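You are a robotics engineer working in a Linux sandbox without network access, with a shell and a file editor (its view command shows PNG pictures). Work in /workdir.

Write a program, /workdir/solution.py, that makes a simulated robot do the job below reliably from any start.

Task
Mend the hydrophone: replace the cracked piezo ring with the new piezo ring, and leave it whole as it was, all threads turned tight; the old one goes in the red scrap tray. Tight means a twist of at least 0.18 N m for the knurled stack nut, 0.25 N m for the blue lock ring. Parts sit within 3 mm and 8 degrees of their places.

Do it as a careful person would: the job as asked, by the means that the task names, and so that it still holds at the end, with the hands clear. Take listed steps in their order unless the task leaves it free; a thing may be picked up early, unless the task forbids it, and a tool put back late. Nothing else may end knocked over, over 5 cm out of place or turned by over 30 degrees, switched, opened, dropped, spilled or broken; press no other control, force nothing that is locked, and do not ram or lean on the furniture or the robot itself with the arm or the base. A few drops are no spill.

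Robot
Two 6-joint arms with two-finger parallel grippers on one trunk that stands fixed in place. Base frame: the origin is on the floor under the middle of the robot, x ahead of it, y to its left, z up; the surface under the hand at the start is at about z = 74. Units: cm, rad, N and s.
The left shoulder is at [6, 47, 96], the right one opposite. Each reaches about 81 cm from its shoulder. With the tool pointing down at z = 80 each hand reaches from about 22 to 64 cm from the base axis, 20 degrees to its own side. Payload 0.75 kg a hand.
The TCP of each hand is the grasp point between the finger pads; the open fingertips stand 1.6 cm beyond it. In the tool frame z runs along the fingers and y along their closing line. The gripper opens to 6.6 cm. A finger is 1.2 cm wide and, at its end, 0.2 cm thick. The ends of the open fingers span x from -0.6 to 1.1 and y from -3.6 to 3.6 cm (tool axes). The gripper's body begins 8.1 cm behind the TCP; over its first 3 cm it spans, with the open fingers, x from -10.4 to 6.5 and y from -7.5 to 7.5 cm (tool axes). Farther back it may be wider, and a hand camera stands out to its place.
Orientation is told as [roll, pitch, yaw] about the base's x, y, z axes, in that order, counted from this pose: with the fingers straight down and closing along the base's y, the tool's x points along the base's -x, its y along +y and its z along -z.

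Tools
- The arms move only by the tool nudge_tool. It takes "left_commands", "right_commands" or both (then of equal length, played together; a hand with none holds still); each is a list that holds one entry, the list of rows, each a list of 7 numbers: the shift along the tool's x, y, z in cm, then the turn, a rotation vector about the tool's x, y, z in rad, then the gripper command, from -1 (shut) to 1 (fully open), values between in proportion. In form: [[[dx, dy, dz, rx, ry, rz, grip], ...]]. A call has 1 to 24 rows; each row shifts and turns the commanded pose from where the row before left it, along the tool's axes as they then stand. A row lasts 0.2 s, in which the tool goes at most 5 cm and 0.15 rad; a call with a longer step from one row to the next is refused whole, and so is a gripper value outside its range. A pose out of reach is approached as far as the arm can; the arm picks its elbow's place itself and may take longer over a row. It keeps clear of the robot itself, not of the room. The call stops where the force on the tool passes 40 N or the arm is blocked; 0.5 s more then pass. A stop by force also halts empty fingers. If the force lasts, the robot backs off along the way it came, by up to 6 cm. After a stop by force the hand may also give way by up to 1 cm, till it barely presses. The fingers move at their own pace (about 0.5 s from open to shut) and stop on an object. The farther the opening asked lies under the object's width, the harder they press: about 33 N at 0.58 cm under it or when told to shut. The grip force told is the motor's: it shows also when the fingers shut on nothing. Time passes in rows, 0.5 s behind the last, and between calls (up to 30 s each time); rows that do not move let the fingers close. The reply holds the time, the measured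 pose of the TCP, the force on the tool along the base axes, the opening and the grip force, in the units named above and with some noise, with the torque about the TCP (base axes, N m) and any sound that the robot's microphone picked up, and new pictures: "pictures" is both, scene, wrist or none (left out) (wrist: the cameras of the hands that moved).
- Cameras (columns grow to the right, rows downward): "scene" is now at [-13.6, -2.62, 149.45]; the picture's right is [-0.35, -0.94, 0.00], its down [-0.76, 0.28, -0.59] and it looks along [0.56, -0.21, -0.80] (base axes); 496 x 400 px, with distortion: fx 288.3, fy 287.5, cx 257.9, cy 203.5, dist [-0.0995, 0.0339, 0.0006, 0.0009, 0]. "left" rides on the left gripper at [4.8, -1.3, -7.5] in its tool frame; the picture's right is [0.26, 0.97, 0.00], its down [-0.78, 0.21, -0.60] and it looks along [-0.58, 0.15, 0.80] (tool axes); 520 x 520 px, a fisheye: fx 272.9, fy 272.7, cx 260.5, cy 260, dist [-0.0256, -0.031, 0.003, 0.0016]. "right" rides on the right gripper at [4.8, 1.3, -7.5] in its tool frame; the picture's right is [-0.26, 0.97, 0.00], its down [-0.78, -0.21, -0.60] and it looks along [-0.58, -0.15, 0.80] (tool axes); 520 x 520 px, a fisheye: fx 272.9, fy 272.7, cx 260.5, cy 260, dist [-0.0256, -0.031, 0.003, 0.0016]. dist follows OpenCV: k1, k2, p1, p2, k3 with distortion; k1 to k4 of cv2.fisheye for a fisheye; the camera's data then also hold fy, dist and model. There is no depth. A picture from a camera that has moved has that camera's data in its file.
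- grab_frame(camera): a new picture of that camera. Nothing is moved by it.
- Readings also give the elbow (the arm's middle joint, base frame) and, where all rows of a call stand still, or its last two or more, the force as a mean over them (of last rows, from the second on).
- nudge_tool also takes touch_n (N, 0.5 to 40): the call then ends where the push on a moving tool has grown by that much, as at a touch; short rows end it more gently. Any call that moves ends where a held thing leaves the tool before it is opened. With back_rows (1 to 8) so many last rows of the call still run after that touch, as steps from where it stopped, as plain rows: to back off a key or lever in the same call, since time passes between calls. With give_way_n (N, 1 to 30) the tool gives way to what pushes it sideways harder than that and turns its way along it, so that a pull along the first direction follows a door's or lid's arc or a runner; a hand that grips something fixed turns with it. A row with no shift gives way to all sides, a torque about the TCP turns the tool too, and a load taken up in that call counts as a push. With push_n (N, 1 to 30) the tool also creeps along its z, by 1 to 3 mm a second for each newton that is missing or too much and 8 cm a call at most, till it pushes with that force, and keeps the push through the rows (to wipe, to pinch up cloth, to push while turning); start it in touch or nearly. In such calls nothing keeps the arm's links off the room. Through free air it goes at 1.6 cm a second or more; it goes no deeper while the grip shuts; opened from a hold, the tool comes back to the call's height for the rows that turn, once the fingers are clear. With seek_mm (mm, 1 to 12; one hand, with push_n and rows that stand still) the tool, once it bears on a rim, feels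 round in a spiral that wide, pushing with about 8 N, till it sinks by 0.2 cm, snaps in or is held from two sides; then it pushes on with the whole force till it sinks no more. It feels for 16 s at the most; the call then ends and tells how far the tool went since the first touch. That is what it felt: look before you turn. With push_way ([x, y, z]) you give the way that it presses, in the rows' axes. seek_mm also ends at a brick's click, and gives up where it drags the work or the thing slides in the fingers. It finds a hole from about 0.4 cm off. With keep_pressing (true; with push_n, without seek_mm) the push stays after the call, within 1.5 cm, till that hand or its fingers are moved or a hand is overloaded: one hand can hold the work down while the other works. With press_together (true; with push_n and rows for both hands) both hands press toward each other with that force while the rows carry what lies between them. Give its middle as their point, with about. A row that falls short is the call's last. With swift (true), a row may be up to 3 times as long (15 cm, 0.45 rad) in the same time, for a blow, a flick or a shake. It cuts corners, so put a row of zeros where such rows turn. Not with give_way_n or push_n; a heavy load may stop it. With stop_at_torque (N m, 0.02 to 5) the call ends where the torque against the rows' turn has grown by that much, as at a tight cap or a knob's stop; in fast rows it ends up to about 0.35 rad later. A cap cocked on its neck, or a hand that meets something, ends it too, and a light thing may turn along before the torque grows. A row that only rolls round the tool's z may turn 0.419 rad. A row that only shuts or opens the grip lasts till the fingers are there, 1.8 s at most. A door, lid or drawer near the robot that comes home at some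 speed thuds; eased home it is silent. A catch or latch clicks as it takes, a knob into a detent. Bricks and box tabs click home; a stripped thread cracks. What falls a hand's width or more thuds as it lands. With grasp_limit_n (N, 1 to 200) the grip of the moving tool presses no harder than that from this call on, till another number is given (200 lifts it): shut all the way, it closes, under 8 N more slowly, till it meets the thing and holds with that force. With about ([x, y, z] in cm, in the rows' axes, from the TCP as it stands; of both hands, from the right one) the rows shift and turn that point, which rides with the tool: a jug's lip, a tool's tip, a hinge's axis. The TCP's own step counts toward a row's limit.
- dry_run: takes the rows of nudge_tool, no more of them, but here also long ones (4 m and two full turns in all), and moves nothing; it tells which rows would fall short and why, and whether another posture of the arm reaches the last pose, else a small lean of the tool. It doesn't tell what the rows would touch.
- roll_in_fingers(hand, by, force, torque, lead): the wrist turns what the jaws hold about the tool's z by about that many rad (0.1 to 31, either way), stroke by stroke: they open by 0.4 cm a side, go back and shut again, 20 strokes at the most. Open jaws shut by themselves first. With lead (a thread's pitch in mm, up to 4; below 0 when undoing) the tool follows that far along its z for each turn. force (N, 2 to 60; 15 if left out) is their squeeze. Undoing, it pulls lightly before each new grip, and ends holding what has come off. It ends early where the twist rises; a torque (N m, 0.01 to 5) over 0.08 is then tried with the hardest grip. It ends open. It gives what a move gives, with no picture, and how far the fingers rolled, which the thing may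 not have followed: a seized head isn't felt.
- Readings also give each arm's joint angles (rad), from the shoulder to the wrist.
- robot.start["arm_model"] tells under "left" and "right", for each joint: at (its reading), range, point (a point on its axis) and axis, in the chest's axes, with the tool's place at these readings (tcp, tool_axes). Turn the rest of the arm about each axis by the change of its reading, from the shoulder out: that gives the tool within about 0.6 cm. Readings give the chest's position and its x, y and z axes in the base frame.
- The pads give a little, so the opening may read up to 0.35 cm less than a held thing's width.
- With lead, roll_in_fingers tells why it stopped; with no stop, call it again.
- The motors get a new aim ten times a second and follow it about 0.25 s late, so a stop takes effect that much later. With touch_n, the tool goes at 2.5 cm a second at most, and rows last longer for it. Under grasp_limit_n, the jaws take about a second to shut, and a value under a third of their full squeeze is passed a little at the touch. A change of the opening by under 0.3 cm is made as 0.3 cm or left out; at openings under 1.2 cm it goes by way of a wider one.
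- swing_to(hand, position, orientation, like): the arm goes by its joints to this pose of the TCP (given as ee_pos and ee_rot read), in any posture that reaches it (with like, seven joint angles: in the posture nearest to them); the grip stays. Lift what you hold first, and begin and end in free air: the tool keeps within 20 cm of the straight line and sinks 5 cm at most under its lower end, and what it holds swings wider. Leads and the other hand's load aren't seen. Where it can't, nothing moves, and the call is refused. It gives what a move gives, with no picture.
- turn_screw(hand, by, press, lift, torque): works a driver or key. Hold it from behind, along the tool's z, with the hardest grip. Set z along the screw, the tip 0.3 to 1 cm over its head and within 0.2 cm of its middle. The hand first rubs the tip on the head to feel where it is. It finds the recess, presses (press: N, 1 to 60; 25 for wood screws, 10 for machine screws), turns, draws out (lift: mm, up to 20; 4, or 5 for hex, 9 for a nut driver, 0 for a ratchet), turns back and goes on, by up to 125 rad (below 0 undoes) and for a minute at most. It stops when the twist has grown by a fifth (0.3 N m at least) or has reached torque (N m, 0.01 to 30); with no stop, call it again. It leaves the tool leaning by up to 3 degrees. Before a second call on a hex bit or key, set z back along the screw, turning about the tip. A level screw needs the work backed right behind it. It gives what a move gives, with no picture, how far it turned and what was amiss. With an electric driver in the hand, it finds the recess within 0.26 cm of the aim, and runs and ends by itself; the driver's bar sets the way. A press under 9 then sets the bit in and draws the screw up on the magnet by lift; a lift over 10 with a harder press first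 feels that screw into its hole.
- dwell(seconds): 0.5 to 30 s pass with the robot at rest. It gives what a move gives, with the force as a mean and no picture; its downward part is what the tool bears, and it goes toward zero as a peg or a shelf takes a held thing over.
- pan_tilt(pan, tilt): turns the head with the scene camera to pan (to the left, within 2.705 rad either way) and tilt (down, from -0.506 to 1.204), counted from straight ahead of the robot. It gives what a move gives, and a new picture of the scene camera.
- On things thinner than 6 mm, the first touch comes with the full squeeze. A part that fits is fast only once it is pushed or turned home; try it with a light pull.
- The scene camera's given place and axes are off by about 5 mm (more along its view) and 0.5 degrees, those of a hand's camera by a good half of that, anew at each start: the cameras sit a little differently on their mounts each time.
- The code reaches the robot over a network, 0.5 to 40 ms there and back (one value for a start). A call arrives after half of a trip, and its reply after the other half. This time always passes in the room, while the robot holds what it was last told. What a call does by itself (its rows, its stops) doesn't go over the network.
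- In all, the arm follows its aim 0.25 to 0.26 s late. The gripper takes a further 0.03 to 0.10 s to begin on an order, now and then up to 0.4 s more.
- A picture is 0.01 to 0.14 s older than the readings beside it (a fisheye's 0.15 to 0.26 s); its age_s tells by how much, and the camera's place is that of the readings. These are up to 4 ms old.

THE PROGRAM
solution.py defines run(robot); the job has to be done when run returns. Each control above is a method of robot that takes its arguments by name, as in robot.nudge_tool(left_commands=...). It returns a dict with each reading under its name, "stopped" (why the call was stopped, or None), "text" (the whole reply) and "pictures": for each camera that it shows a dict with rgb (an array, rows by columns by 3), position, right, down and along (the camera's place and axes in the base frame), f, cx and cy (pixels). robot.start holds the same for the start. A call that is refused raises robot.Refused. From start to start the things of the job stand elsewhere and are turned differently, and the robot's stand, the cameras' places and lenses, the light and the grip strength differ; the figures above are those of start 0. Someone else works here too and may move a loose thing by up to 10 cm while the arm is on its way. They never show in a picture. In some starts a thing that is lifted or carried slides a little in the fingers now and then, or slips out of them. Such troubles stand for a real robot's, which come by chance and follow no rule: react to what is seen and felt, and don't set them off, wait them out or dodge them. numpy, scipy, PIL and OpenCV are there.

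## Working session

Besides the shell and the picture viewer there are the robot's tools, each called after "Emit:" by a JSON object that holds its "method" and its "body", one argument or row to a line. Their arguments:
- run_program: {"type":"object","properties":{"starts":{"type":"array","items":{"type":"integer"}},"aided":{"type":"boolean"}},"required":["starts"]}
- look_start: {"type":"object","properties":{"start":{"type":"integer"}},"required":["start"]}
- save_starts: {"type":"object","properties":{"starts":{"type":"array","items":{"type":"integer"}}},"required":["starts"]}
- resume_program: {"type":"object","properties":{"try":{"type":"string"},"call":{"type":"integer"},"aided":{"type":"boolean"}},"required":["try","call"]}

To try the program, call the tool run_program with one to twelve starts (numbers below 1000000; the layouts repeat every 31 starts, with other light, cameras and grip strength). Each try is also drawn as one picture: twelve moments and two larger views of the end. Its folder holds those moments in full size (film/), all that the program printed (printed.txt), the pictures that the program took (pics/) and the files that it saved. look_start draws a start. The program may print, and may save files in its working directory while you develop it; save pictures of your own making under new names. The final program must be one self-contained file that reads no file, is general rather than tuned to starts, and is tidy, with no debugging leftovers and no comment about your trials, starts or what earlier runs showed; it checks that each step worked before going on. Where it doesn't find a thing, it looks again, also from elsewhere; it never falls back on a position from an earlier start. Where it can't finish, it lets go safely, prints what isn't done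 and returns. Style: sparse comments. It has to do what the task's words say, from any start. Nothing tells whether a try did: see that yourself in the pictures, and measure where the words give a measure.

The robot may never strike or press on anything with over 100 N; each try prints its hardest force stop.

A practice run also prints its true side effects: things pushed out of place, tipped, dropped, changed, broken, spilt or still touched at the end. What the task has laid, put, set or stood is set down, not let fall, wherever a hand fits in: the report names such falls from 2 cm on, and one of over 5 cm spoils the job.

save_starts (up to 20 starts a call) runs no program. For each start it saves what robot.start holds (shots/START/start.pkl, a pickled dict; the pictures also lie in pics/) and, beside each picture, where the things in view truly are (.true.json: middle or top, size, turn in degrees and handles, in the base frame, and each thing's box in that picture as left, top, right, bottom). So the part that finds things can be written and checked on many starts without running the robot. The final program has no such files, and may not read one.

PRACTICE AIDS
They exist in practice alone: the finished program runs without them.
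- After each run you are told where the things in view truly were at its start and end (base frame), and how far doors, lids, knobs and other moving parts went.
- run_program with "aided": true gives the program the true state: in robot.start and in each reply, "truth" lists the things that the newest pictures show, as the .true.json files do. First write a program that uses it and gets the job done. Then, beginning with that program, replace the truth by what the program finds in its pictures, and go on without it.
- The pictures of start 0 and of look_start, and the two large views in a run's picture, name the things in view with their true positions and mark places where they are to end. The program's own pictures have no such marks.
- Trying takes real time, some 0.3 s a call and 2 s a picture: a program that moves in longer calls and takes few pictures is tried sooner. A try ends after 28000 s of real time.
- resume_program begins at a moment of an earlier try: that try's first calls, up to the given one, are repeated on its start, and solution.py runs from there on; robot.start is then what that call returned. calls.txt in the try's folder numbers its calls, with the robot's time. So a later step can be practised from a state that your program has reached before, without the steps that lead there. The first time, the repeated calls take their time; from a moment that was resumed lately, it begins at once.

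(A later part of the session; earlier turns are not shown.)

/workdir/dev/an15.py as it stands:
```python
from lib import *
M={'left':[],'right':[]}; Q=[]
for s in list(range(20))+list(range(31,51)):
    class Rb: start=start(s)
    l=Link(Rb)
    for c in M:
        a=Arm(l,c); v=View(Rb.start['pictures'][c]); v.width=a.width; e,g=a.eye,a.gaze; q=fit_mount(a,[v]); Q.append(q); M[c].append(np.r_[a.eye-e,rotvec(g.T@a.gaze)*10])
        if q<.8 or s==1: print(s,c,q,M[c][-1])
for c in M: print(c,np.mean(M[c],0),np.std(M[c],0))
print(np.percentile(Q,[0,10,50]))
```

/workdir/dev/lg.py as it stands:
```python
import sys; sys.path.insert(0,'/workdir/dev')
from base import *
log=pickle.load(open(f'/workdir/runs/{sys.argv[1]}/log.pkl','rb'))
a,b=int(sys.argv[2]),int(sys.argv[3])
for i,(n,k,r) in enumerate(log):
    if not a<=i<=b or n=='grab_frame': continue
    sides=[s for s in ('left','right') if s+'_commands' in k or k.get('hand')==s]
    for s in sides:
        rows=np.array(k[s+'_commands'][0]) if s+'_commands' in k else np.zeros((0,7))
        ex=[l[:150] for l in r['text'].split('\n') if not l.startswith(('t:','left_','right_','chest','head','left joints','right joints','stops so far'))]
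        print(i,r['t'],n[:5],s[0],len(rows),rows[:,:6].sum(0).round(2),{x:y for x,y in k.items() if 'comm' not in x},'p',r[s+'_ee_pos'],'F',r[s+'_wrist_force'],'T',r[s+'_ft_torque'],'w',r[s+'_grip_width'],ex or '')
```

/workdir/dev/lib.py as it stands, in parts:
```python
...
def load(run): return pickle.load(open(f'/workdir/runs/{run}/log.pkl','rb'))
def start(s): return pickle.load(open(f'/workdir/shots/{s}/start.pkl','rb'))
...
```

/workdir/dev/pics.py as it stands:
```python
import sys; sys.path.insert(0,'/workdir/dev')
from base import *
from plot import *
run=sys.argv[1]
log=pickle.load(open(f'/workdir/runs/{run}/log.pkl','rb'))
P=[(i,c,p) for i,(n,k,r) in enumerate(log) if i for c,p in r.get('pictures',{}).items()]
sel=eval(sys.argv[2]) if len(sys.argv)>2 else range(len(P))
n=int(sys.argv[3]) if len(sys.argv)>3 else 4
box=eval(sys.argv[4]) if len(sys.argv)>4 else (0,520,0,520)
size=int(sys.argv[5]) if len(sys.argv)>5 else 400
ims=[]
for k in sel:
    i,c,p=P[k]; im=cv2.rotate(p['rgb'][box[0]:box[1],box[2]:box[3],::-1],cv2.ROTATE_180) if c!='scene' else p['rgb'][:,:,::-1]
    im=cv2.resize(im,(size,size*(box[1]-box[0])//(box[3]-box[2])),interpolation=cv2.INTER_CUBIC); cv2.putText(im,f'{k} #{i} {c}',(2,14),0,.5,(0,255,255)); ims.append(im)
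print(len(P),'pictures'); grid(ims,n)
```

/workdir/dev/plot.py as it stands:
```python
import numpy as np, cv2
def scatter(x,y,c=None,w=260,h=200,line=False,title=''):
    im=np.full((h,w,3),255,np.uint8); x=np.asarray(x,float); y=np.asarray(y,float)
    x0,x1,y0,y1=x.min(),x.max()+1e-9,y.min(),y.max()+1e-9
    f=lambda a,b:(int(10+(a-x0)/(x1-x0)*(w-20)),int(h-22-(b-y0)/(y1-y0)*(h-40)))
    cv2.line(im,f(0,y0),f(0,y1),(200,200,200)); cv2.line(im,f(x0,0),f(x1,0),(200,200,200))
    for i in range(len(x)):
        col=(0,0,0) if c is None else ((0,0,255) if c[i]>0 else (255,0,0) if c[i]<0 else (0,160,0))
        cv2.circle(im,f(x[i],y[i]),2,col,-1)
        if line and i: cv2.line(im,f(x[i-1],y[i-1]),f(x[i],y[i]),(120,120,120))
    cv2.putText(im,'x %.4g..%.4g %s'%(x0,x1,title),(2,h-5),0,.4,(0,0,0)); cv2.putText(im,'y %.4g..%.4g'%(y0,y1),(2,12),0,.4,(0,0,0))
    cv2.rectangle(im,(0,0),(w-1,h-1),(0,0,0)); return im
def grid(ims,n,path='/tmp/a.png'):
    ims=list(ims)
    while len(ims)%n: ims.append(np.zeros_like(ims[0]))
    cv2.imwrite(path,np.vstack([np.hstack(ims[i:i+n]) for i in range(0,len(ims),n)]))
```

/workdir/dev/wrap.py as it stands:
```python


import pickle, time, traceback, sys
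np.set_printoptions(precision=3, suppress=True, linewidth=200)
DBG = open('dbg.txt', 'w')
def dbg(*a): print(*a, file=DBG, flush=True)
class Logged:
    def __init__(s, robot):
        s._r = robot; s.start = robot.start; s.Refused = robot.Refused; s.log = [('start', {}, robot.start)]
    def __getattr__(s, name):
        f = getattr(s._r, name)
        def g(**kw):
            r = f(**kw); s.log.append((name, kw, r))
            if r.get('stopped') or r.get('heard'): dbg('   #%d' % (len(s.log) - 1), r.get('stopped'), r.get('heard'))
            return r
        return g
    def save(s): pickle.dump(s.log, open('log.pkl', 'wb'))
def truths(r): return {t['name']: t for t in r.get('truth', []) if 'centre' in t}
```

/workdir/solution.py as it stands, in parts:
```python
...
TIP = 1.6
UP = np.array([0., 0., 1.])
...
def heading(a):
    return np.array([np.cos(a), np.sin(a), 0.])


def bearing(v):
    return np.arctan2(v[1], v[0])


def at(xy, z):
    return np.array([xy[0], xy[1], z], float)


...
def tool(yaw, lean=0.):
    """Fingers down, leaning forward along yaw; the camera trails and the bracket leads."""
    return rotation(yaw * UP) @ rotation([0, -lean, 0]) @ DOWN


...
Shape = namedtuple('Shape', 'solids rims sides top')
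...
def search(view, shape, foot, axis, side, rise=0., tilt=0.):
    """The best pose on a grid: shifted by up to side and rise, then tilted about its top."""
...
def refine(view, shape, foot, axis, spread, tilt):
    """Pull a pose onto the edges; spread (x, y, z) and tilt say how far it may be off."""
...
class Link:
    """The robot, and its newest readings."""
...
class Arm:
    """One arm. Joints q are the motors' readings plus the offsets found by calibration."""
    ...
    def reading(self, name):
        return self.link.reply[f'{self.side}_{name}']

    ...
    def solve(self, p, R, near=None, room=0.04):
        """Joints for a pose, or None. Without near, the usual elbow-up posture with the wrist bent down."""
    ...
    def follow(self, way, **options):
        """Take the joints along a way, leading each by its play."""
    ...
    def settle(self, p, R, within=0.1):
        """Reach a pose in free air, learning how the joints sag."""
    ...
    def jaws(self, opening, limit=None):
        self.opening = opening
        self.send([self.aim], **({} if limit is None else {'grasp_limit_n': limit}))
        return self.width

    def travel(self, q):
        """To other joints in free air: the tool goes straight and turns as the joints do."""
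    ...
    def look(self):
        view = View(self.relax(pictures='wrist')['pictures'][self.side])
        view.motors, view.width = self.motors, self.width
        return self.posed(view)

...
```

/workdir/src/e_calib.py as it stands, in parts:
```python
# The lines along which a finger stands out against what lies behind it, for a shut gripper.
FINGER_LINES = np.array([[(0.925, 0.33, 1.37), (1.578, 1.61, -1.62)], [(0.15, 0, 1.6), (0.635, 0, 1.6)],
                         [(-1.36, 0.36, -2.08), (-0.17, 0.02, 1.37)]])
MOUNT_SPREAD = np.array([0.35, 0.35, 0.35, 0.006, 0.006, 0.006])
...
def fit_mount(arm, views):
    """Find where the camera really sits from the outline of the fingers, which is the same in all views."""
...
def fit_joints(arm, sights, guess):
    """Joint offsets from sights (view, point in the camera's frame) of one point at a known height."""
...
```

```bash
cd /workdir; sed -i 's/(1.578, 1.61, -1.62)/(1.533, 1.61, -1.62)/; s/(-1.36, 0.36, -2.08)/(-1.41, 0.36, -2.08)/' src/e_calib.py; python3 dev/an15.py; sed -n '186,196p' runs/021_start1/calls.txt; python3 dev/lg.py 021_start1 5 18 | cut -c1-200; cat dev/e16.py
```

```text
1 left 0.8125 [-0.183 -0.016  0.124 -0.061 -0.025 -0.021]
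1 right 0.9166666666666666 [ 0.032  0.101  0.053 -0.017  0.013 -0.009]
40 right 0.75 [-0.06  -0.024  0.346  0.024  0.144 -0.107]
left [ 0.135  0.006 -0.14  -0.004  0.014  0.001] [0.268 0.183 0.345 0.029 0.027 0.03 ]
right [-0.005  0.038 -0.042 -0.013  0.002  0.003] [0.29  0.18  0.321 0.028 0.037 0.035]
[0.75  0.894 0.958]
186 209.0 s nudge_tool
187 209.1 s grab_frame
188 210.0 s nudge_tool
189 210.7 s nudge_tool
190 211.4 s nudge_tool
191 211.4 s grab_frame
192 211.5 s grab_frame
193 212.4 s nudge_tool
194 213.1 s nudge_tool
195 213.8 s nudge_tool
196 214.5 s nudge_tool
5 202.1 nudge r 5 [-0.78  0.1   1.12 -0.01 -0.04  0.01] {} p [35.59, -26.7, 80.99] F [1.0, 0.4, 2.5] T [-0.01, 0.05, -0.01] w 3.55 
6 203.0 nudge r 1 [0 0 0 0 0 0] {} p [35.61, -26.8, 80.95] F [1.5, -1.6, 2.6] T [0.0, 0.07, 0.04] w 6.6 
7 204.5 nudge r 5 [  0.1   -0.04 -12.57   0.    -0.     0.  ] {} p [34.62, -27.39, 92.42] F [-1.0, 0.8, -4.0] T [0.02, -0.04, -0.05] w 6.6 
8 206.2 nudge r 6 [-12.85   7.7    0.83   0.    -0.     0.  ] {} p [44.28, -15.77, 92.63] F [-6.0, -6.4, -0.8] T [0.09, 0.03, 0.09] w 6.6 
9 207.0 nudge r 1 [ 0.01  0.29  1.39  0.01  0.02 -0.  ] {} p [44.29, -15.57, 91.22] F [-6.1, -4.8, -0.1] T [0.07, -0.01, 0.06] w 6.6 
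11 208.3 nudge r 4 [-0.13 -0.24  2.6  -0.01 -0.02  0.53] {} p [44.63, -15.32, 88.95] F [-0.1, -0.2, 0.9] T [0.05, -0.01, 0.06] w 4.0 
12 209.0 nudge r 1 [ 0.41 -0.25  1.71  0.03  0.03 -0.  ] {} p [44.26, -15.61, 87.35] F [0.0, 0.9, 2.5] T [-0.09, -0.01, 0.0] w 4.0 
14 210.0 nudge r 2 [-0.42  0.25 -0.22 -0.03 -0.03  0.  ] {} p [44.55, -15.34, 87.02] F [2.5, 2.4, 0.2] T [-0.03, 0.02, -0.03] w 4.0 
15 210.7 nudge r 1 [ 0.33 -0.21  1.28  0.02  0.02 -0.  ] {} p [44.37, -15.5, 86.22] F [0.4, 0.4, 2.5] T [0.0, 0.01, 0.02] w 4.0 
16 211.4 nudge r 1 [ 0.18 -0.02  0.48  0.01  0.01 -0.  ] {} p [44.11, -15.71, 85.47] F [-3.4, -3.1, 1.1] T [0.01, -0.01, 0.05] w 4.0 
def run(robot):
    robot, L, R = setup(robot)
    try:
        st = L.st; st['last'] = robot.dwell(seconds=0.5); L.sync(); R.sync(); L.grip = -1; R.grip = -1
        C = np.array([44.3, -15.3, 0]); T = tool(np.radians(20))
        P = np.array([35., -27, 0]); R.to(P + 94 * Z, T); R.to(P + 82 * Z, T, n=1); R.to(P + 79.4 * Z, T, step=0.3); R.show('park')
        R.hand(1); R.to(P + 92 * Z, T); R.to(C + 91 * Z, T, n=1); snap(robot, 'right')
        R.grip = 0.2; T = tool(np.radians(-10)); R.to(C + 87 * Z, T, n=1); snap(robot, 'right')
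        R.to(C + 85.5 * Z, T, n=2, step=0.4); R.show(); snap(robot, 'right', 'left'); R.hand(-1); R.show('nut')
        for i in range(10):
            spin(R, -0.06); R.show('t%d' % i)
        snap(robot, 'right')
        spin(R, -2.4); R.hand(0.2); spin(R, 3.0)
        for i in range(8):
            R.hand(-1, grasp_limit_n=15); spin(R, -3.0); R.show('spun'); snap(robot, 'right')
            R.hand(0.2); spin(R, 3.0); R.go(R.cp + 0.05 * Z)
    finally:
        robot.save()
```

```bash
cd /workdir; cat >> dev/wrap.py <<'E'
def tr(r):
    return '; '.join('%s %s y%s t%s' % (t['name'].split()[-1] if 'piezo' not in t['name'] else t['name'][:7], t['centre'], t['yaw'], t['tilt']) for t in r.get('truth', []) if 'centre' in t and not any(k in t['name'] for k in ('jack', 'micro', 'pink', 'weight', 'leaflet', 'tray', 'chart')))
def resumed(robot, s=1):
    if 'arm_model' not in robot.start:
        S = pickle.load(open('/workdir/shots/%d/start.pkl' % s, 'rb')); now = robot.start; robot = Logged(robot); robot.start = S
        link = Link(robot); arms = [Arm(link, x) for x in ('left', 'right')]; link.reply = now
        for a in arms: a.aim = a.motors + a.sag
        return robot, link, arms
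    robot = Logged(robot); link = Link(robot); return robot, link, [Arm(link, x) for x in ('left', 'right')]
def show(a, tag=''):
    p, R = a.p, a.R
    dbg(tag, '#%d' % (len(a.link.robot.log) - 1), 'pad', (p + 0.37 * R[:, 0] + TIP * R[:, 2]).round(2), 'yaw %.0f' % np.degrees(bearing(-R[:, 0])), 'F', a.reading('wrist_force'), 'T', a.reading('ft_torque'), 'w', a.width, a.reading('gripper_force'))
def keep(arms, name='arms.pkl', **kw):
    pickle.dump(([{k: getattr(a, k) for k in ('offset', 'sag', 'aim', 'eye', 'gaze', 'opening')} for a in arms], kw), open(name, 'wb'))
def restore(arms, path):
    d, kw = pickle.load(open(path, 'rb'))
    for a, x in zip(arms, d): a.__dict__.update(x)
    return kw
PAD = np.array([0.37, 0, 1.6])
def over(c, z, yaw): R = tool(yaw); return at(c, z) - R @ PAD, R
def orbit(a, c, z, yaw, by, lead=0., step=0.13, **kw):
    way = []; q = a.q
    for s in np.linspace(0, 1, 2 + int(abs(by) / step))[1:]:
        q = a.solve(*over(c, z + lead * by * s / (2 * np.pi), yaw + by * s), q, room=0.); way.append(q)
    return a.follow(way, **kw)
def find(a, shape, foot, side=.6, rise=.4, v=None):
    v = v or a.look(); f, ax = search(v, shape, foot, UP, side, rise); F = refine(v, shape, f, ax, [.5, .5, .5], .02); return v, F
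E
cat > dev/f2.py <<'E'
def run(robot):
    robot, link, arms = resumed(robot); a = arms[1]
    NUT = Shape([(1.29, 0, .9)], [(1.29, .9), (.3, .9)], [], .9)
    try:
        c = np.array([44.2, -15.4, 84.1]); a.opening = 6.6; sights = []
        for z, yaw, d in ((88, .7, 0), (88, 2.2, 0), (88, -.8, 0), (94, .7, 0), (90, .7, -3), (90, 2.2, -3)):
            a.travel(a.solve(*over(c + d * heading(yaw), z, yaw))); v, F = find(a, NUT, c, 1.5, 1.); dbg(F)
            sights.append((v, (F.foot + .9 * F.axis - v.p) @ v.R))
        dbg('mount', fit_mount(a, [v for v, _ in sights]), a.eye)
        c, e = fit_joints(a, sights, at(c, 85.0)); dbg('joints', c, e, np.degrees(a.offset))
        yaw = -1.6; a.opening = 4.0; a.travel(a.solve(*over(c, 88, yaw))); a.settle(*over(c, 86, yaw))
        v, F = find(a, NUT, at(c, 84.1)); dbg(F, tr(link.reply)); c = F.foot
        keep(arms, c=c); show(a, 'KEEP')
        a.settle(*over(c, 84.4, yaw)); show(a, 'at'); v, F = find(a, NUT, c); dbg(F, (F.foot - a.p) @ a.R)
        a.jaws(0); show(a, 'grip'); v, F = find(a, NUT, c); dbg(F, (F.foot - a.p) @ a.R); dbg(tr(link.reply))
        for i in range(8):
            orbit(a, c, 84.4, yaw, 0.07); yaw += 0.07; show(a, 'undo')
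            if a.width < 2.2: return
        v, F = find(a, NUT, c); dbg(F, (F.foot - a.p) @ a.R); dbg(tr(link.reply))
        for i in range(4):
            orbit(a, c, 84.4, yaw, 1.0); yaw += 1.0; show(a, 'undo')
            if a.width < 2.2: return
            v, F = find(a, NUT, c); dbg(F, (F.foot - a.p) @ a.R); dbg(tr(link.reply))
    finally:
        robot.save()
E
cat src/*.py dev/wrap.py dev/f2.py > solution.py
```

```text
(no output)
```

Emit:
{"method": "resume_program", "body": {
  "try": "021_start1",
  "call": 186,
  "aided": true
}}

```text
start 1: the program crashed; ended at 209 s after 0 calls; force stops 0; side effects: hy body is still touched; picture: runs/025_start1/film.png
truly, at the start (base frame, cm): hydrophone body middle [45.4, -7.0, 79.5], turned -87.0 degrees; piezo ring middle [50.5, 6.1, 74.7], turned 87.0 degrees; yellow guard cage middle [44.7, -7.0, 82.7], turned -87.0 degrees; black hydrophone cap middle [44.7, -7.0, 82.3], turned -87.0 degrees; blue lock ring middle [44.7, -7.0, 78.9], turned -87.0 degrees; red scrap tray top [39.5, 2.8, 74.4], turned -177.0 degrees; red scrap tray middle [39.5, 2.8, 75.2], turned -177.0 degrees; yellow jack plug middle [33.1, 26.9, 74.7], turned 177.0 degrees; red jack plug middle [36.8, 26.9, 74.7], turned 177.0 degrees; white jack plug middle [29.4, 26.9, 74.7], turned 177.0 degrees; blue jack plug middle [40.5, 26.9, 74.7], turned 177.0 degrees; green jack plug middle [44.2, 26.9, 74.7], turned 177.0 degrees; microphone foot middle [38.1, -42.9, 76.4], turned -105.0 degrees; microphone foot middle [31.1, -42.9, 76.4], turned -80.0 degrees; microphone foot middle [45.1, -42.9, 76.4], turned -65.0 degrees; hydrophone leaflet middle [71.8, -10.1, 87.3], turned -97.0 degrees
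truly, at the end (base frame, cm): hydrophone body middle [43.6, -15.0, 79.5], turned 54.0 degrees; piezo ring middle [50.5, 6.1, 74.7], turned 87.0 degrees; brass electrode middle [44.2, -15.4, 81.3], turned 54.0 degrees; piezo ring middle [44.2, -15.4, 82.4], turned 54.0 degrees; green insulator middle [44.2, -15.4, 83.6], turned 54.0 degrees; yellow guard cage middle [44.4, -27.6, 77.9], turned 71.0 degrees; knurled stack nut middle [44.2, -15.4, 84.5], turned 54.0 degrees; black hydrophone cap middle [35.7, -26.5, 77.5], turned 51.0 degrees; blue lock ring middle [44.4, -27.6, 74.7], turned -161.0 degrees; cracked piezo ring middle [44.2, -15.4, 80.2], turned 54.0 degrees; red scrap tray middle [39.5, 2.8, 75.2], turned -177.0 degrees; hydrophone leaflet middle [71.8, -10.1, 87.3], turned -97.0 degrees; microphone foot middle [45.1, -42.9, 76.4], turned -65.0 degrees; microphone foot middle [38.1, -42.9, 76.4], turned -105.0 degrees; microphone foot middle [31.1, -42.9, 76.4], turned -80.0 degrees; pink piezo washer middle [45.1, -51.1, 74.4], turned -90.0 degrees
Traceback (most recent call last):
  File "solution.py", line 602, in run
    robot, link, arms = resumed(robot); a = arms[1]
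                        ~~~~~~~^^^^^^^
  File "solution.py", line 582, in resumed
    robot = Logged(robot); link = Link(robot); return robot, link, [Arm(link, x) for x in ('left', 'right')]
                                                                    ~~~^^^^^^^^^
  File "solution.py", line 362, in __init__
    picture = link.robot.start['pictures'][side]
              ~~~~~~~~~~~~~~~~~~~~~~~~~~~~^^^^^^
KeyError: 'left'
```

```bash
cd /workdir; sed -i "s/    if 'arm_model' not in robot.start:/    if robot.start['t'] > 0:/" dev/wrap.py; cat src/*.py dev/wrap.py dev/f2.py > solution.py
```

```text
(no output)
```

Emit:
{"method": "resume_program", "body": {
  "try": "021_start1",
  "call": 186,
  "aided": true
}}

```text
start 1: the program ran to its end; ended at 274 s after 41 calls; force stops 0; side effects: hy body is still touched; hy nut is still touched; picture: runs/026_start1/film.png
truly, at the start (base frame, cm): hydrophone body middle [45.4, -7.0, 79.5], turned -87.0 degrees; piezo ring middle [50.5, 6.1, 74.7], turned 87.0 degrees; yellow guard cage middle [44.7, -7.0, 82.7], turned -87.0 degrees; black hydrophone cap middle [44.7, -7.0, 82.3], turned -87.0 degrees; blue lock ring middle [44.7, -7.0, 78.9], turned -87.0 degrees; red scrap tray top [39.5, 2.8, 74.4], turned -177.0 degrees; red scrap tray middle [39.5, 2.8, 75.2], turned -177.0 degrees; yellow jack plug middle [33.1, 26.9, 74.7], turned 177.0 degrees; red jack plug middle [36.8, 26.9, 74.7], turned 177.0 degrees; white jack plug middle [29.4, 26.9, 74.7], turned 177.0 degrees; blue jack plug middle [40.5, 26.9, 74.7], turned 177.0 degrees; green jack plug middle [44.2, 26.9, 74.7], turned 177.0 degrees; microphone foot middle [38.1, -42.9, 76.4], turned -105.0 degrees; microphone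 foot middle [31.1, -42.9, 76.4], turned -80.0 degrees; microphone foot middle [45.1, -42.9, 76.4], turned -65.0 degrees; hydrophone leaflet middle [71.8, -10.1, 87.3], turned -97.0 degrees
truly, at the end (base frame, cm): hydrophone body middle [43.6, -15.0, 79.5], turned 53.0 degrees; piezo ring middle [50.5, 6.1, 74.7], turned 87.0 degrees; brass electrode middle [44.3, -15.5, 81.3], turned 54.0 degrees; piezo ring middle [44.3, -15.5, 82.4], turned 54.0 degrees; green insulator middle [44.3, -15.5, 83.6], turned 54.0 degrees; yellow guard cage middle [44.4, -27.6, 77.9], turned 71.0 degrees; knurled stack nut middle [44.3, -15.5, 84.6], turned -47.0 degrees; black hydrophone cap middle [35.7, -26.5, 77.5], turned 51.0 degrees; blue lock ring middle [44.4, -27.6, 74.7], turned -161.0 degrees; cracked piezo ring middle [44.2, -15.5, 80.2], turned 53.0 degrees; red scrap tray top [39.5, 2.8, 74.4], turned -177.0 degrees; red scrap tray middle [39.5, 2.8, 75.2], turned -177.0 degrees; hydrophone leaflet middle [71.8, -10.1, 87.3], turned -97.0 degrees; microphone foot middle [45.1, -42.9, 76.4], turned -65.0 degrees; microphone foot middle [38.1, -42.9, 76.4], turned -105.0 degrees; microphone foot middle [31.1, -42.9, 76.4], turned -80.0 degrees
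```

```bash
cd /workdir; cat > dev/d.sh <<'E'
#!/bin/bash
sed 's/piezo r \[50.5, 6.1[^;]*;//; s/array//g; s/np.float64//g; s/cage \[44.4, -27.6[^;]*;//; s/cap \[35.7[^;]*;//; s/ring \[44.4, -27.6[^;]*;//' /workdir/runs/$1/dbg.txt | cut -c1-${2:-260}
E
dev/d.sh 026_start1; python3 dev/pics.py 026_start1 "[0,3,6,7,8,10,11,13]" 4 "(100,380,120,400)" 420
```

```text
Fit(foot=([ 44.328, -15.625,  83.549]), axis=([-0.002,  0.001,  1.   ]), score=(0.9285714285714286))
Fit(foot=([ 44.319, -15.333,  83.625]), axis=([0.   , 0.003, 1.   ]), score=(0.8035714285714286))
Fit(foot=([ 44.129, -15.678,  83.727]), axis=([ 0.002, -0.003,  1.   ]), score=(0.8035714285714286))
Fit(foot=([ 44.409, -15.558,  83.488]), axis=([-0.002, -0.   ,  1.   ]), score=(0.9464285714285714))
Fit(foot=([ 44.383, -15.531,  83.468]), axis=([-0.004,  0.001,  1.   ]), score=(0.9821428571428571))
Fit(foot=([ 44.25 , -15.31 ,  83.607]), axis=([0.006, 0.002, 1.   ]), score=(0.9464285714285714))
mount 1.0 [ 4.802  1.375 -7.361]
joints [ 44.354 -15.35   85.   ] [1.909 2.361 1.886 1.295 1.604 1.579] [ 0.103 -0.096 -0.666 -0.109  0.448  0.47 ]
Fit(foot=([ 44.377, -15.404,  84.13 ]), axis=([0.001, 0.001, 1.   ]), score=(0.7321428571428571)) body [43.6, -15.0, 79.5] y54.0 t0;  electrode [44.2, -15.4, 81.3] y54.0 t0; piezo r [44.2, -15.4, 82.4] y54.0 t0; insulator [44.2, -15.4, 83.6] y54.0 t0;  nut [44
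KEEP #20 pad [ 44.39 -15.32  86.01] yaw -91 F [3.3, 3.6, -0.2] T [-0.02, 0.09, 0.0] w 4.0 0.0
at #21 pad [ 44.45 -15.42  84.41] yaw -92 F [0.4, 0.0, 2.6] T [0.0, 0.08, 0.1] w 4.0 0.1
Fit(foot=([ 44.291, -15.39 ,  84.233]), axis=([ 0.001, -0.001,  1.   ]), score=(0.6607142857142857)) [ 0.446 -0.053  1.789]
grip #23 pad [ 44.39 -15.5   84.47] yaw -92 F [0.6, 0.7, 0.8] T [0.02, 0.06, 0.11] w 2.4 32.8
Fit(foot=([ 44.38 , -15.373,  84.269]), axis=([-0.001, -0.004,  1.   ]), score=(0.7368421052631579)) [ 0.494 -0.018  1.804]
body [43.6, -15.0, 79.5] y53.0 t0;  electrode [44.2, -15.4, 81.3] y53.0 t0; piezo r [44.2, -15.4, 82.4] y53.0 t0; insulator [44.3, -15.4, 83.6] y53.0 t0;  nut [44.2, -15.4, 84.5] y53.0 t0;   cracked [44.2, -15.4, 80.2] y53.0 t0
undo #25 pad [ 44.42 -15.5   84.47] yaw -88 F [-7.9, -5.6, -0.6] T [0.01, -0.17, -0.2] w 2.38 32.6
undo #26 pad [ 44.41 -15.5   84.47] yaw -84 F [7.2, 4.4, -2.2] T [-0.11, -0.01, -0.18] w 2.38 33.0
undo #27 pad [ 44.43 -15.5   84.46] yaw -80 F [4.0, 2.2, -3.8] T [-0.14, -0.02, -0.17] w 2.38 32.9
undo #28 pad [ 44.44 -15.51  84.46] yaw -76 F [1.4, 0.0, 5.3] T [-0.08, 0.19, -0.19] w 2.38 32.9
undo #29 pad [ 44.49 -15.48  84.46] yaw -72 F [-7.1, -7.0, 0.6] T [0.11, -0.22, -0.17] w 2.38 33.2
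undo #30 pad [ 44.47 -15.49  84.46] yaw -68 F [8.8, 5.1, -0.5] T [-0.17, 0.04, -0.13] w 2.38 33.0
undo #31 pad [ 44.49 -15.48  84.46] yaw -64 F [8.4, 5.4, -0.7] T [-0.22, 0.12, -0.14] w 2.38 33.5
undo #32 pad [ 44.51 -15.48  84.49] yaw -60 F [-5.5, -6.3, 0.6] T [0.07, -0.38, -0.08] w 2.38 33.4
Fit(foot=([ 44.358, -15.382,  84.272]), axis=([-0.002,  0.002,  1.   ]), score=(0.7894736842105263)) [ 0.528 -0.076  1.823]
body [43.6, -15.0, 79.5] y53.0 t0;  electrode [44.2, -15.4, 81.3] y54.0 t0; piezo r [44.3, -15.4, 82.4] y54.0 t0; insulator [44.3, -15.4, 83.6] y54.0 t0;  nut [44.2, -15.4, 84.5] y84.0 t0;   cracked [44.2, -15.4, 80.2] y54.0 t0
undo #34 pad [ 44.56 -15.35  84.5 ] yaw -3 F [-3.5, -2.6, 0.7] T [-0.24, -0.12, -0.06] w 2.38 33.2
Fit(foot=([ 44.425, -15.376,  84.304]), axis=([-0.   ,  0.001,  1.   ]), score=(0.7837837837837838)) [ 0.499 -0.03   1.794]
body [43.6, -15.0, 79.5] y53.0 t0;  electrode [44.2, -15.5, 81.3] y54.0 t0; piezo r [44.2, -15.5, 82.4] y54.0 t0; insulator [44.2, -15.5, 83.6] y54.0 t0;  nut [44.2, -15.5, 84.6] y142.0 t0;   cracked [44.2, -15.5, 80.2] y54.0 t0
undo #36 pad [ 44.49 -15.21  84.54] yaw 55 F [-1.8, -1.8, 1.5] T [0.0, 0.03, -0.08] w 2.38 33.2
Fit(foot=([ 44.411, -15.337,  84.359]), axis=([0.003, 0.004, 1.   ]), score=(0.7567567567567568)) [ 0.511 -0.018  1.779]
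body [43.6, -15.0, 79.5] y53.0 t0;  electrode [44.2, -15.5, 81.3] y54.0 t0; piezo r [44.2, -15.5, 82.4] y54.0 t0; insulator [44.2, -15.5, 83.6] y54.0 t0;  nut [44.2, -15.5, 84.6] y-161.0 t0;   cracked [44.2, -15.5, 80.2] y54.0 t0
undo #38 pad [ 44.34 -15.16  84.54] yaw 112 F [7.4, 6.6, -0.4] T [-0.04, -0.09, -0.12] w 2.38 33.3
Fit(foot=([ 44.428, -15.422,  84.502]), axis=([0.001, 0.003, 1.   ]), score=(0.6578947368421053)) [ 0.64  -0.005  1.642]
body [43.6, -15.0, 79.5] y53.0 t0;  electrode [44.2, -15.5, 81.3] y54.0 t0; piezo r [44.2, -15.5, 82.4] y54.0 t0; insulator [44.2, -15.5, 83.6] y54.0 t0;  nut [44.2, -15.5, 84.6] y-104.0 t0;   cracked [44.2, -15.5, 80.2] y54.0 t0
undo #40 pad [ 44.22 -15.3   84.53] yaw 169 F [4.2, 3.7, 1.1] T [0.13, 0.12, -0.16] w 2.38 33.0
Fit(foot=([ 44.273, -15.198,  84.153]), axis=([-0.   ,  0.002,  1.   ]), score=(0.7027027027027027)) [ 0.404 -0.111  1.98 ]
body [43.6, -15.0, 79.5] y53.0 t0;  electrode [44.3, -15.5, 81.3] y54.0 t0; piezo r [44.3, -15.5, 82.4] y54.0 t0; insulator [44.3, -15.5, 83.6] y54.0 t0;  nut [44.3, -15.5, 84.6] y-47.0 t0;   cracked [44.2, -15.5, 80.2] y53.0 t0
14 pictures
```

View /tmp/a.png

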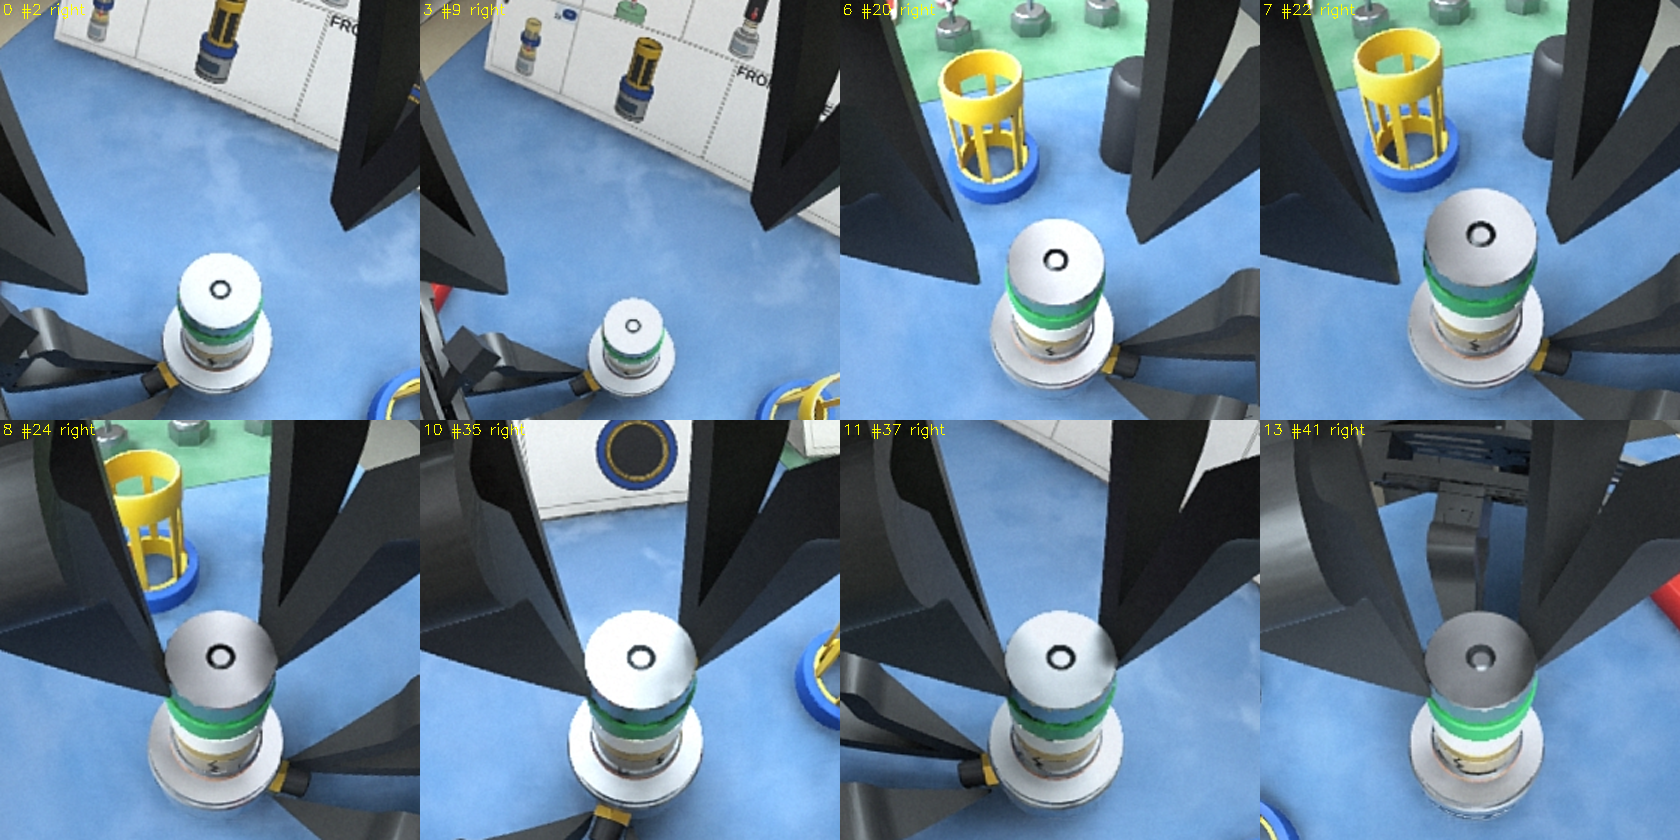

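```bash
cd /workdir; cat > dev/f3.py <<'E'
def run(robot):
    robot, link, arms = resumed(robot); a = arms[1]
    c = restore(arms[:], '/workdir/runs/026_start1/arms.pkl')['c']; a.aim = a.motors + a.sag; a.opening = 0
    NUT = Shape([(1.27, 0, .9)], [(1.27, .9), (.3, .9)], [], .9)
    def nut(): t = truths(link.reply)['knurled stack nut']; return t['centre'], t['yaw'], t['tilt']
    try:
        z = 84.5; yaw = bearing(-a.R[:, 0])
        for i in range(7):
            a.jaws(3.5); orbit(a, c, z, yaw, -1.6 - yaw); yaw = -1.6; a.settle(*over(c, z, yaw))
            a.jaws(0, 20); show(a, 'grip')
            orbit(a, c, z, yaw, 3 * np.pi / 2, 0.12); yaw += 3 * np.pi / 2; show(a, 'undo')
            if a.width < 2.2: return
            v, F = find(a, NUT, at(c, z - .3)); dbg(F, (F.foot - a.p) @ a.R, nut()); z = nut()[0][2] - .15
        keep(arms, c=c)
    finally:
        robot.save()
E
cat src/*.py dev/wrap.py dev/f3.py > solution.py; tail -1 runs/026_start1/calls.txt
```

```text
227 273.5 s nudge_tool
```

Emit:
{"method": "resume_program", "body": {
  "try": "026_start1",
  "call": 227,
  "aided": true
}}

```text
start 1: the program ran to its end; ended at 432 s after 64 calls; force stops 0; side effects: hy body is still touched; hy nut is still touched; picture: runs/027_start1/film.png
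truly, at the start (base frame, cm): hydrophone body middle [45.4, -7.0, 79.5], turned -87.0 degrees; piezo ring middle [50.5, 6.1, 74.7], turned 87.0 degrees; yellow guard cage middle [44.7, -7.0, 82.7], turned -87.0 degrees; black hydrophone cap middle [44.7, -7.0, 82.3], turned -87.0 degrees; blue lock ring middle [44.7, -7.0, 78.9], turned -87.0 degrees; red scrap tray top [39.5, 2.8, 74.4], turned -177.0 degrees; red scrap tray middle [39.5, 2.8, 75.2], turned -177.0 degrees; yellow jack plug middle [33.1, 26.9, 74.7], turned 177.0 degrees; red jack plug middle [36.8, 26.9, 74.7], turned 177.0 degrees; white jack plug middle [29.4, 26.9, 74.7], turned 177.0 degrees; blue jack plug middle [40.5, 26.9, 74.7], turned 177.0 degrees; green jack plug middle [44.2, 26.9, 74.7], turned 177.0 degrees; microphone foot middle [38.1, -42.9, 76.4], turned -105.0 degrees; microphone foot middle [31.1, -42.9, 76.4], turned -80.0 degrees; microphone foot middle [45.1, -42.9, 76.4], turned -65.0 degrees; hydrophone leaflet middle [71.8, -10.1, 87.3], turned -97.0 degrees
truly, at the end (base frame, cm): hydrophone body middle [43.7, -15.0, 79.5], turned 54.0 degrees; piezo ring middle [50.5, 6.1, 74.7], turned 87.0 degrees; brass electrode middle [44.3, -15.4, 81.3], turned 55.0 degrees; piezo ring middle [44.3, -15.4, 82.4], turned 55.0 degrees; green insulator middle [44.3, -15.5, 83.6], turned -37.0 degrees; yellow guard cage middle [44.4, -27.6, 77.9], turned 71.0 degrees; knurled stack nut middle [44.3, -15.4, 85.1], turned 34.0 degrees; black hydrophone cap middle [35.7, -26.5, 77.5], turned 51.0 degrees; blue lock ring middle [44.4, -27.6, 74.7], turned -161.0 degrees; cracked piezo ring middle [44.3, -15.4, 80.2], turned 55.0 degrees; red scrap tray top [39.5, 2.8, 74.4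], turned -177.0 degrees; red scrap tray middle [39.5, 2.8, 75.2], turned -177.0 degrees; hydrophone leaflet middle [71.8, -10.1, 87.3], turned -97.0 degrees; microphone foot middle [45.1, -42.9, 76.4], turned -65.0 degrees; microphone foot middle [38.1, -42.9, 76.4], turned -105.0 degrees; microphone foot middle [31.1, -42.9, 76.4], turned -80.0 degrees
```

```bash
cd /workdir; dev/d.sh 027_start1; python3 dev/pics.py 027_start1 "range(7)" 4 "(130,330,160,360)" 400; tail -1 runs/027_start1/calls.txt
```

```text
grip #5 pad [ 44.4  -15.39  84.44] yaw -92 F [5.2, 5.7, 0.2] T [0.04, -0.08, -0.01] w 2.5 19.8
undo #7 pad [ 44.38 -15.33  84.53] yaw 178 F [7.9, 6.5, -0.2] T [0.04, 0.09, -0.11] w 2.45 18.3
Fit(foot=([ 44.358, -15.262,  84.385]), axis=([-0.002,  0.   ,  1.   ]), score=(0.7631578947368421)) [ 0.346 -0.063  1.749] ([44.3, -15.5, 84.7], -141.0, 0)
grip #16 pad [ 44.44 -15.45  84.61] yaw -92 F [-3.3, -3.6, 0.2] T [-0.02, -0.15, 0.05] w 2.5 18.7
undo #18 pad [ 44.31 -15.33  84.65] yaw 178 F [1.4, 1.6, -3.0] T [0.14, -0.06, -0.12] w 2.5 18.8
Fit(foot=([ 44.383, -15.289,  84.51 ]), axis=([-0.005,  0.002,  1.   ]), score=(0.75)) [ 0.43  -0.041  1.745] ([44.3, -15.5, 84.8], 130.0, 0)
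grip #24 pad [ 44.39 -15.34  84.74] yaw -92 F [-1.6, -0.9, -0.2] T [0.08, -0.01, -0.09] w 2.45 17.6
undo #26 pad [ 44.41 -15.33  84.76] yaw 178 F [7.7, 7.1, 0.3] T [-0.18, 0.11, -0.08] w 2.42 17.0
Fit(foot=([ 44.395, -15.302,  84.581]), axis=([-0.003, -0.001,  1.   ]), score=(0.7631578947368421)) [ 0.347 -0.029  1.777] ([44.3, -15.5, 84.8], 35.0, 0)
grip #32 pad [ 44.49 -15.36  84.67] yaw -92 F [1.6, 0.4, -0.3] T [-0.01, -0.1, 0.06] w 2.5 18.8
undo #34 pad [ 44.38 -15.29  84.74] yaw 178 F [4.2, 5.5, 0.7] T [0.13, -0.07, -0.08] w 2.5 18.7
Fit(foot=([ 44.399, -15.242,  84.641]), axis=([-0.003, -0.001,  1.   ]), score=(0.575)) [ 0.39  -0.044  1.696] ([44.3, -15.4, 84.9], -55.0, 0)
grip #42 pad [ 44.46 -15.41  84.97] yaw -92 F [-2.6, -0.5, 0.5] T [-0.01, -0.09, -0.06] w 2.4 17.7
undo #44 pad [ 44.44 -15.27  85.05] yaw 178 F [4.7, 3.9, 0.4] T [0.1, -0.05, -0.12] w 2.4 18.4
Fit(foot=([ 44.496, -15.253,  84.778]), axis=([-0.004,  0.   ,  1.   ]), score=(0.6842105263157895)) [ 0.423 -0.02   1.87 ] ([44.3, -15.4, 85.0], -145.0, 0)
grip #53 pad [ 44.38 -15.72  84.79] yaw -92 F [7.7, 5.3, 0.7] T [-0.13, -0.07, 0.02] w 2.5 18.2
undo #55 pad [ 44.15 -15.27  84.85] yaw 178 F [5.0, 6.2, 0.4] T [-0.13, 0.12, -0.08] w 2.5 18.5
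Fit(foot=([ 44.463, -15.238,  84.767]), axis=([ 0.   , -0.002,  1.   ]), score=(0.6341463414634146)) [ 0.701 -0.048  1.669] ([44.4, -15.4, 85.1], 125.0, 0)
grip #61 pad [ 44.45 -15.37  85.19] yaw -92 F [1.6, 0.5, -1.0] T [-0.07, 0.1, 0.06] w 2.4 18.9
undo #63 pad [ 44.41 -15.26  85.21] yaw 178 F [5.7, 5.3, 2.0] T [-0.06, 0.14, -0.11] w 2.4 18.5
Fit(foot=([ 44.425, -15.227,  84.844]), axis=([-0.002, -0.001,  1.   ]), score=(0.6052631578947368)) [ 0.382 -0.037  1.964] ([44.3, -15.4, 85.1], 34.0, 0)
7 pictures
291 431.7 s nudge_tool
```

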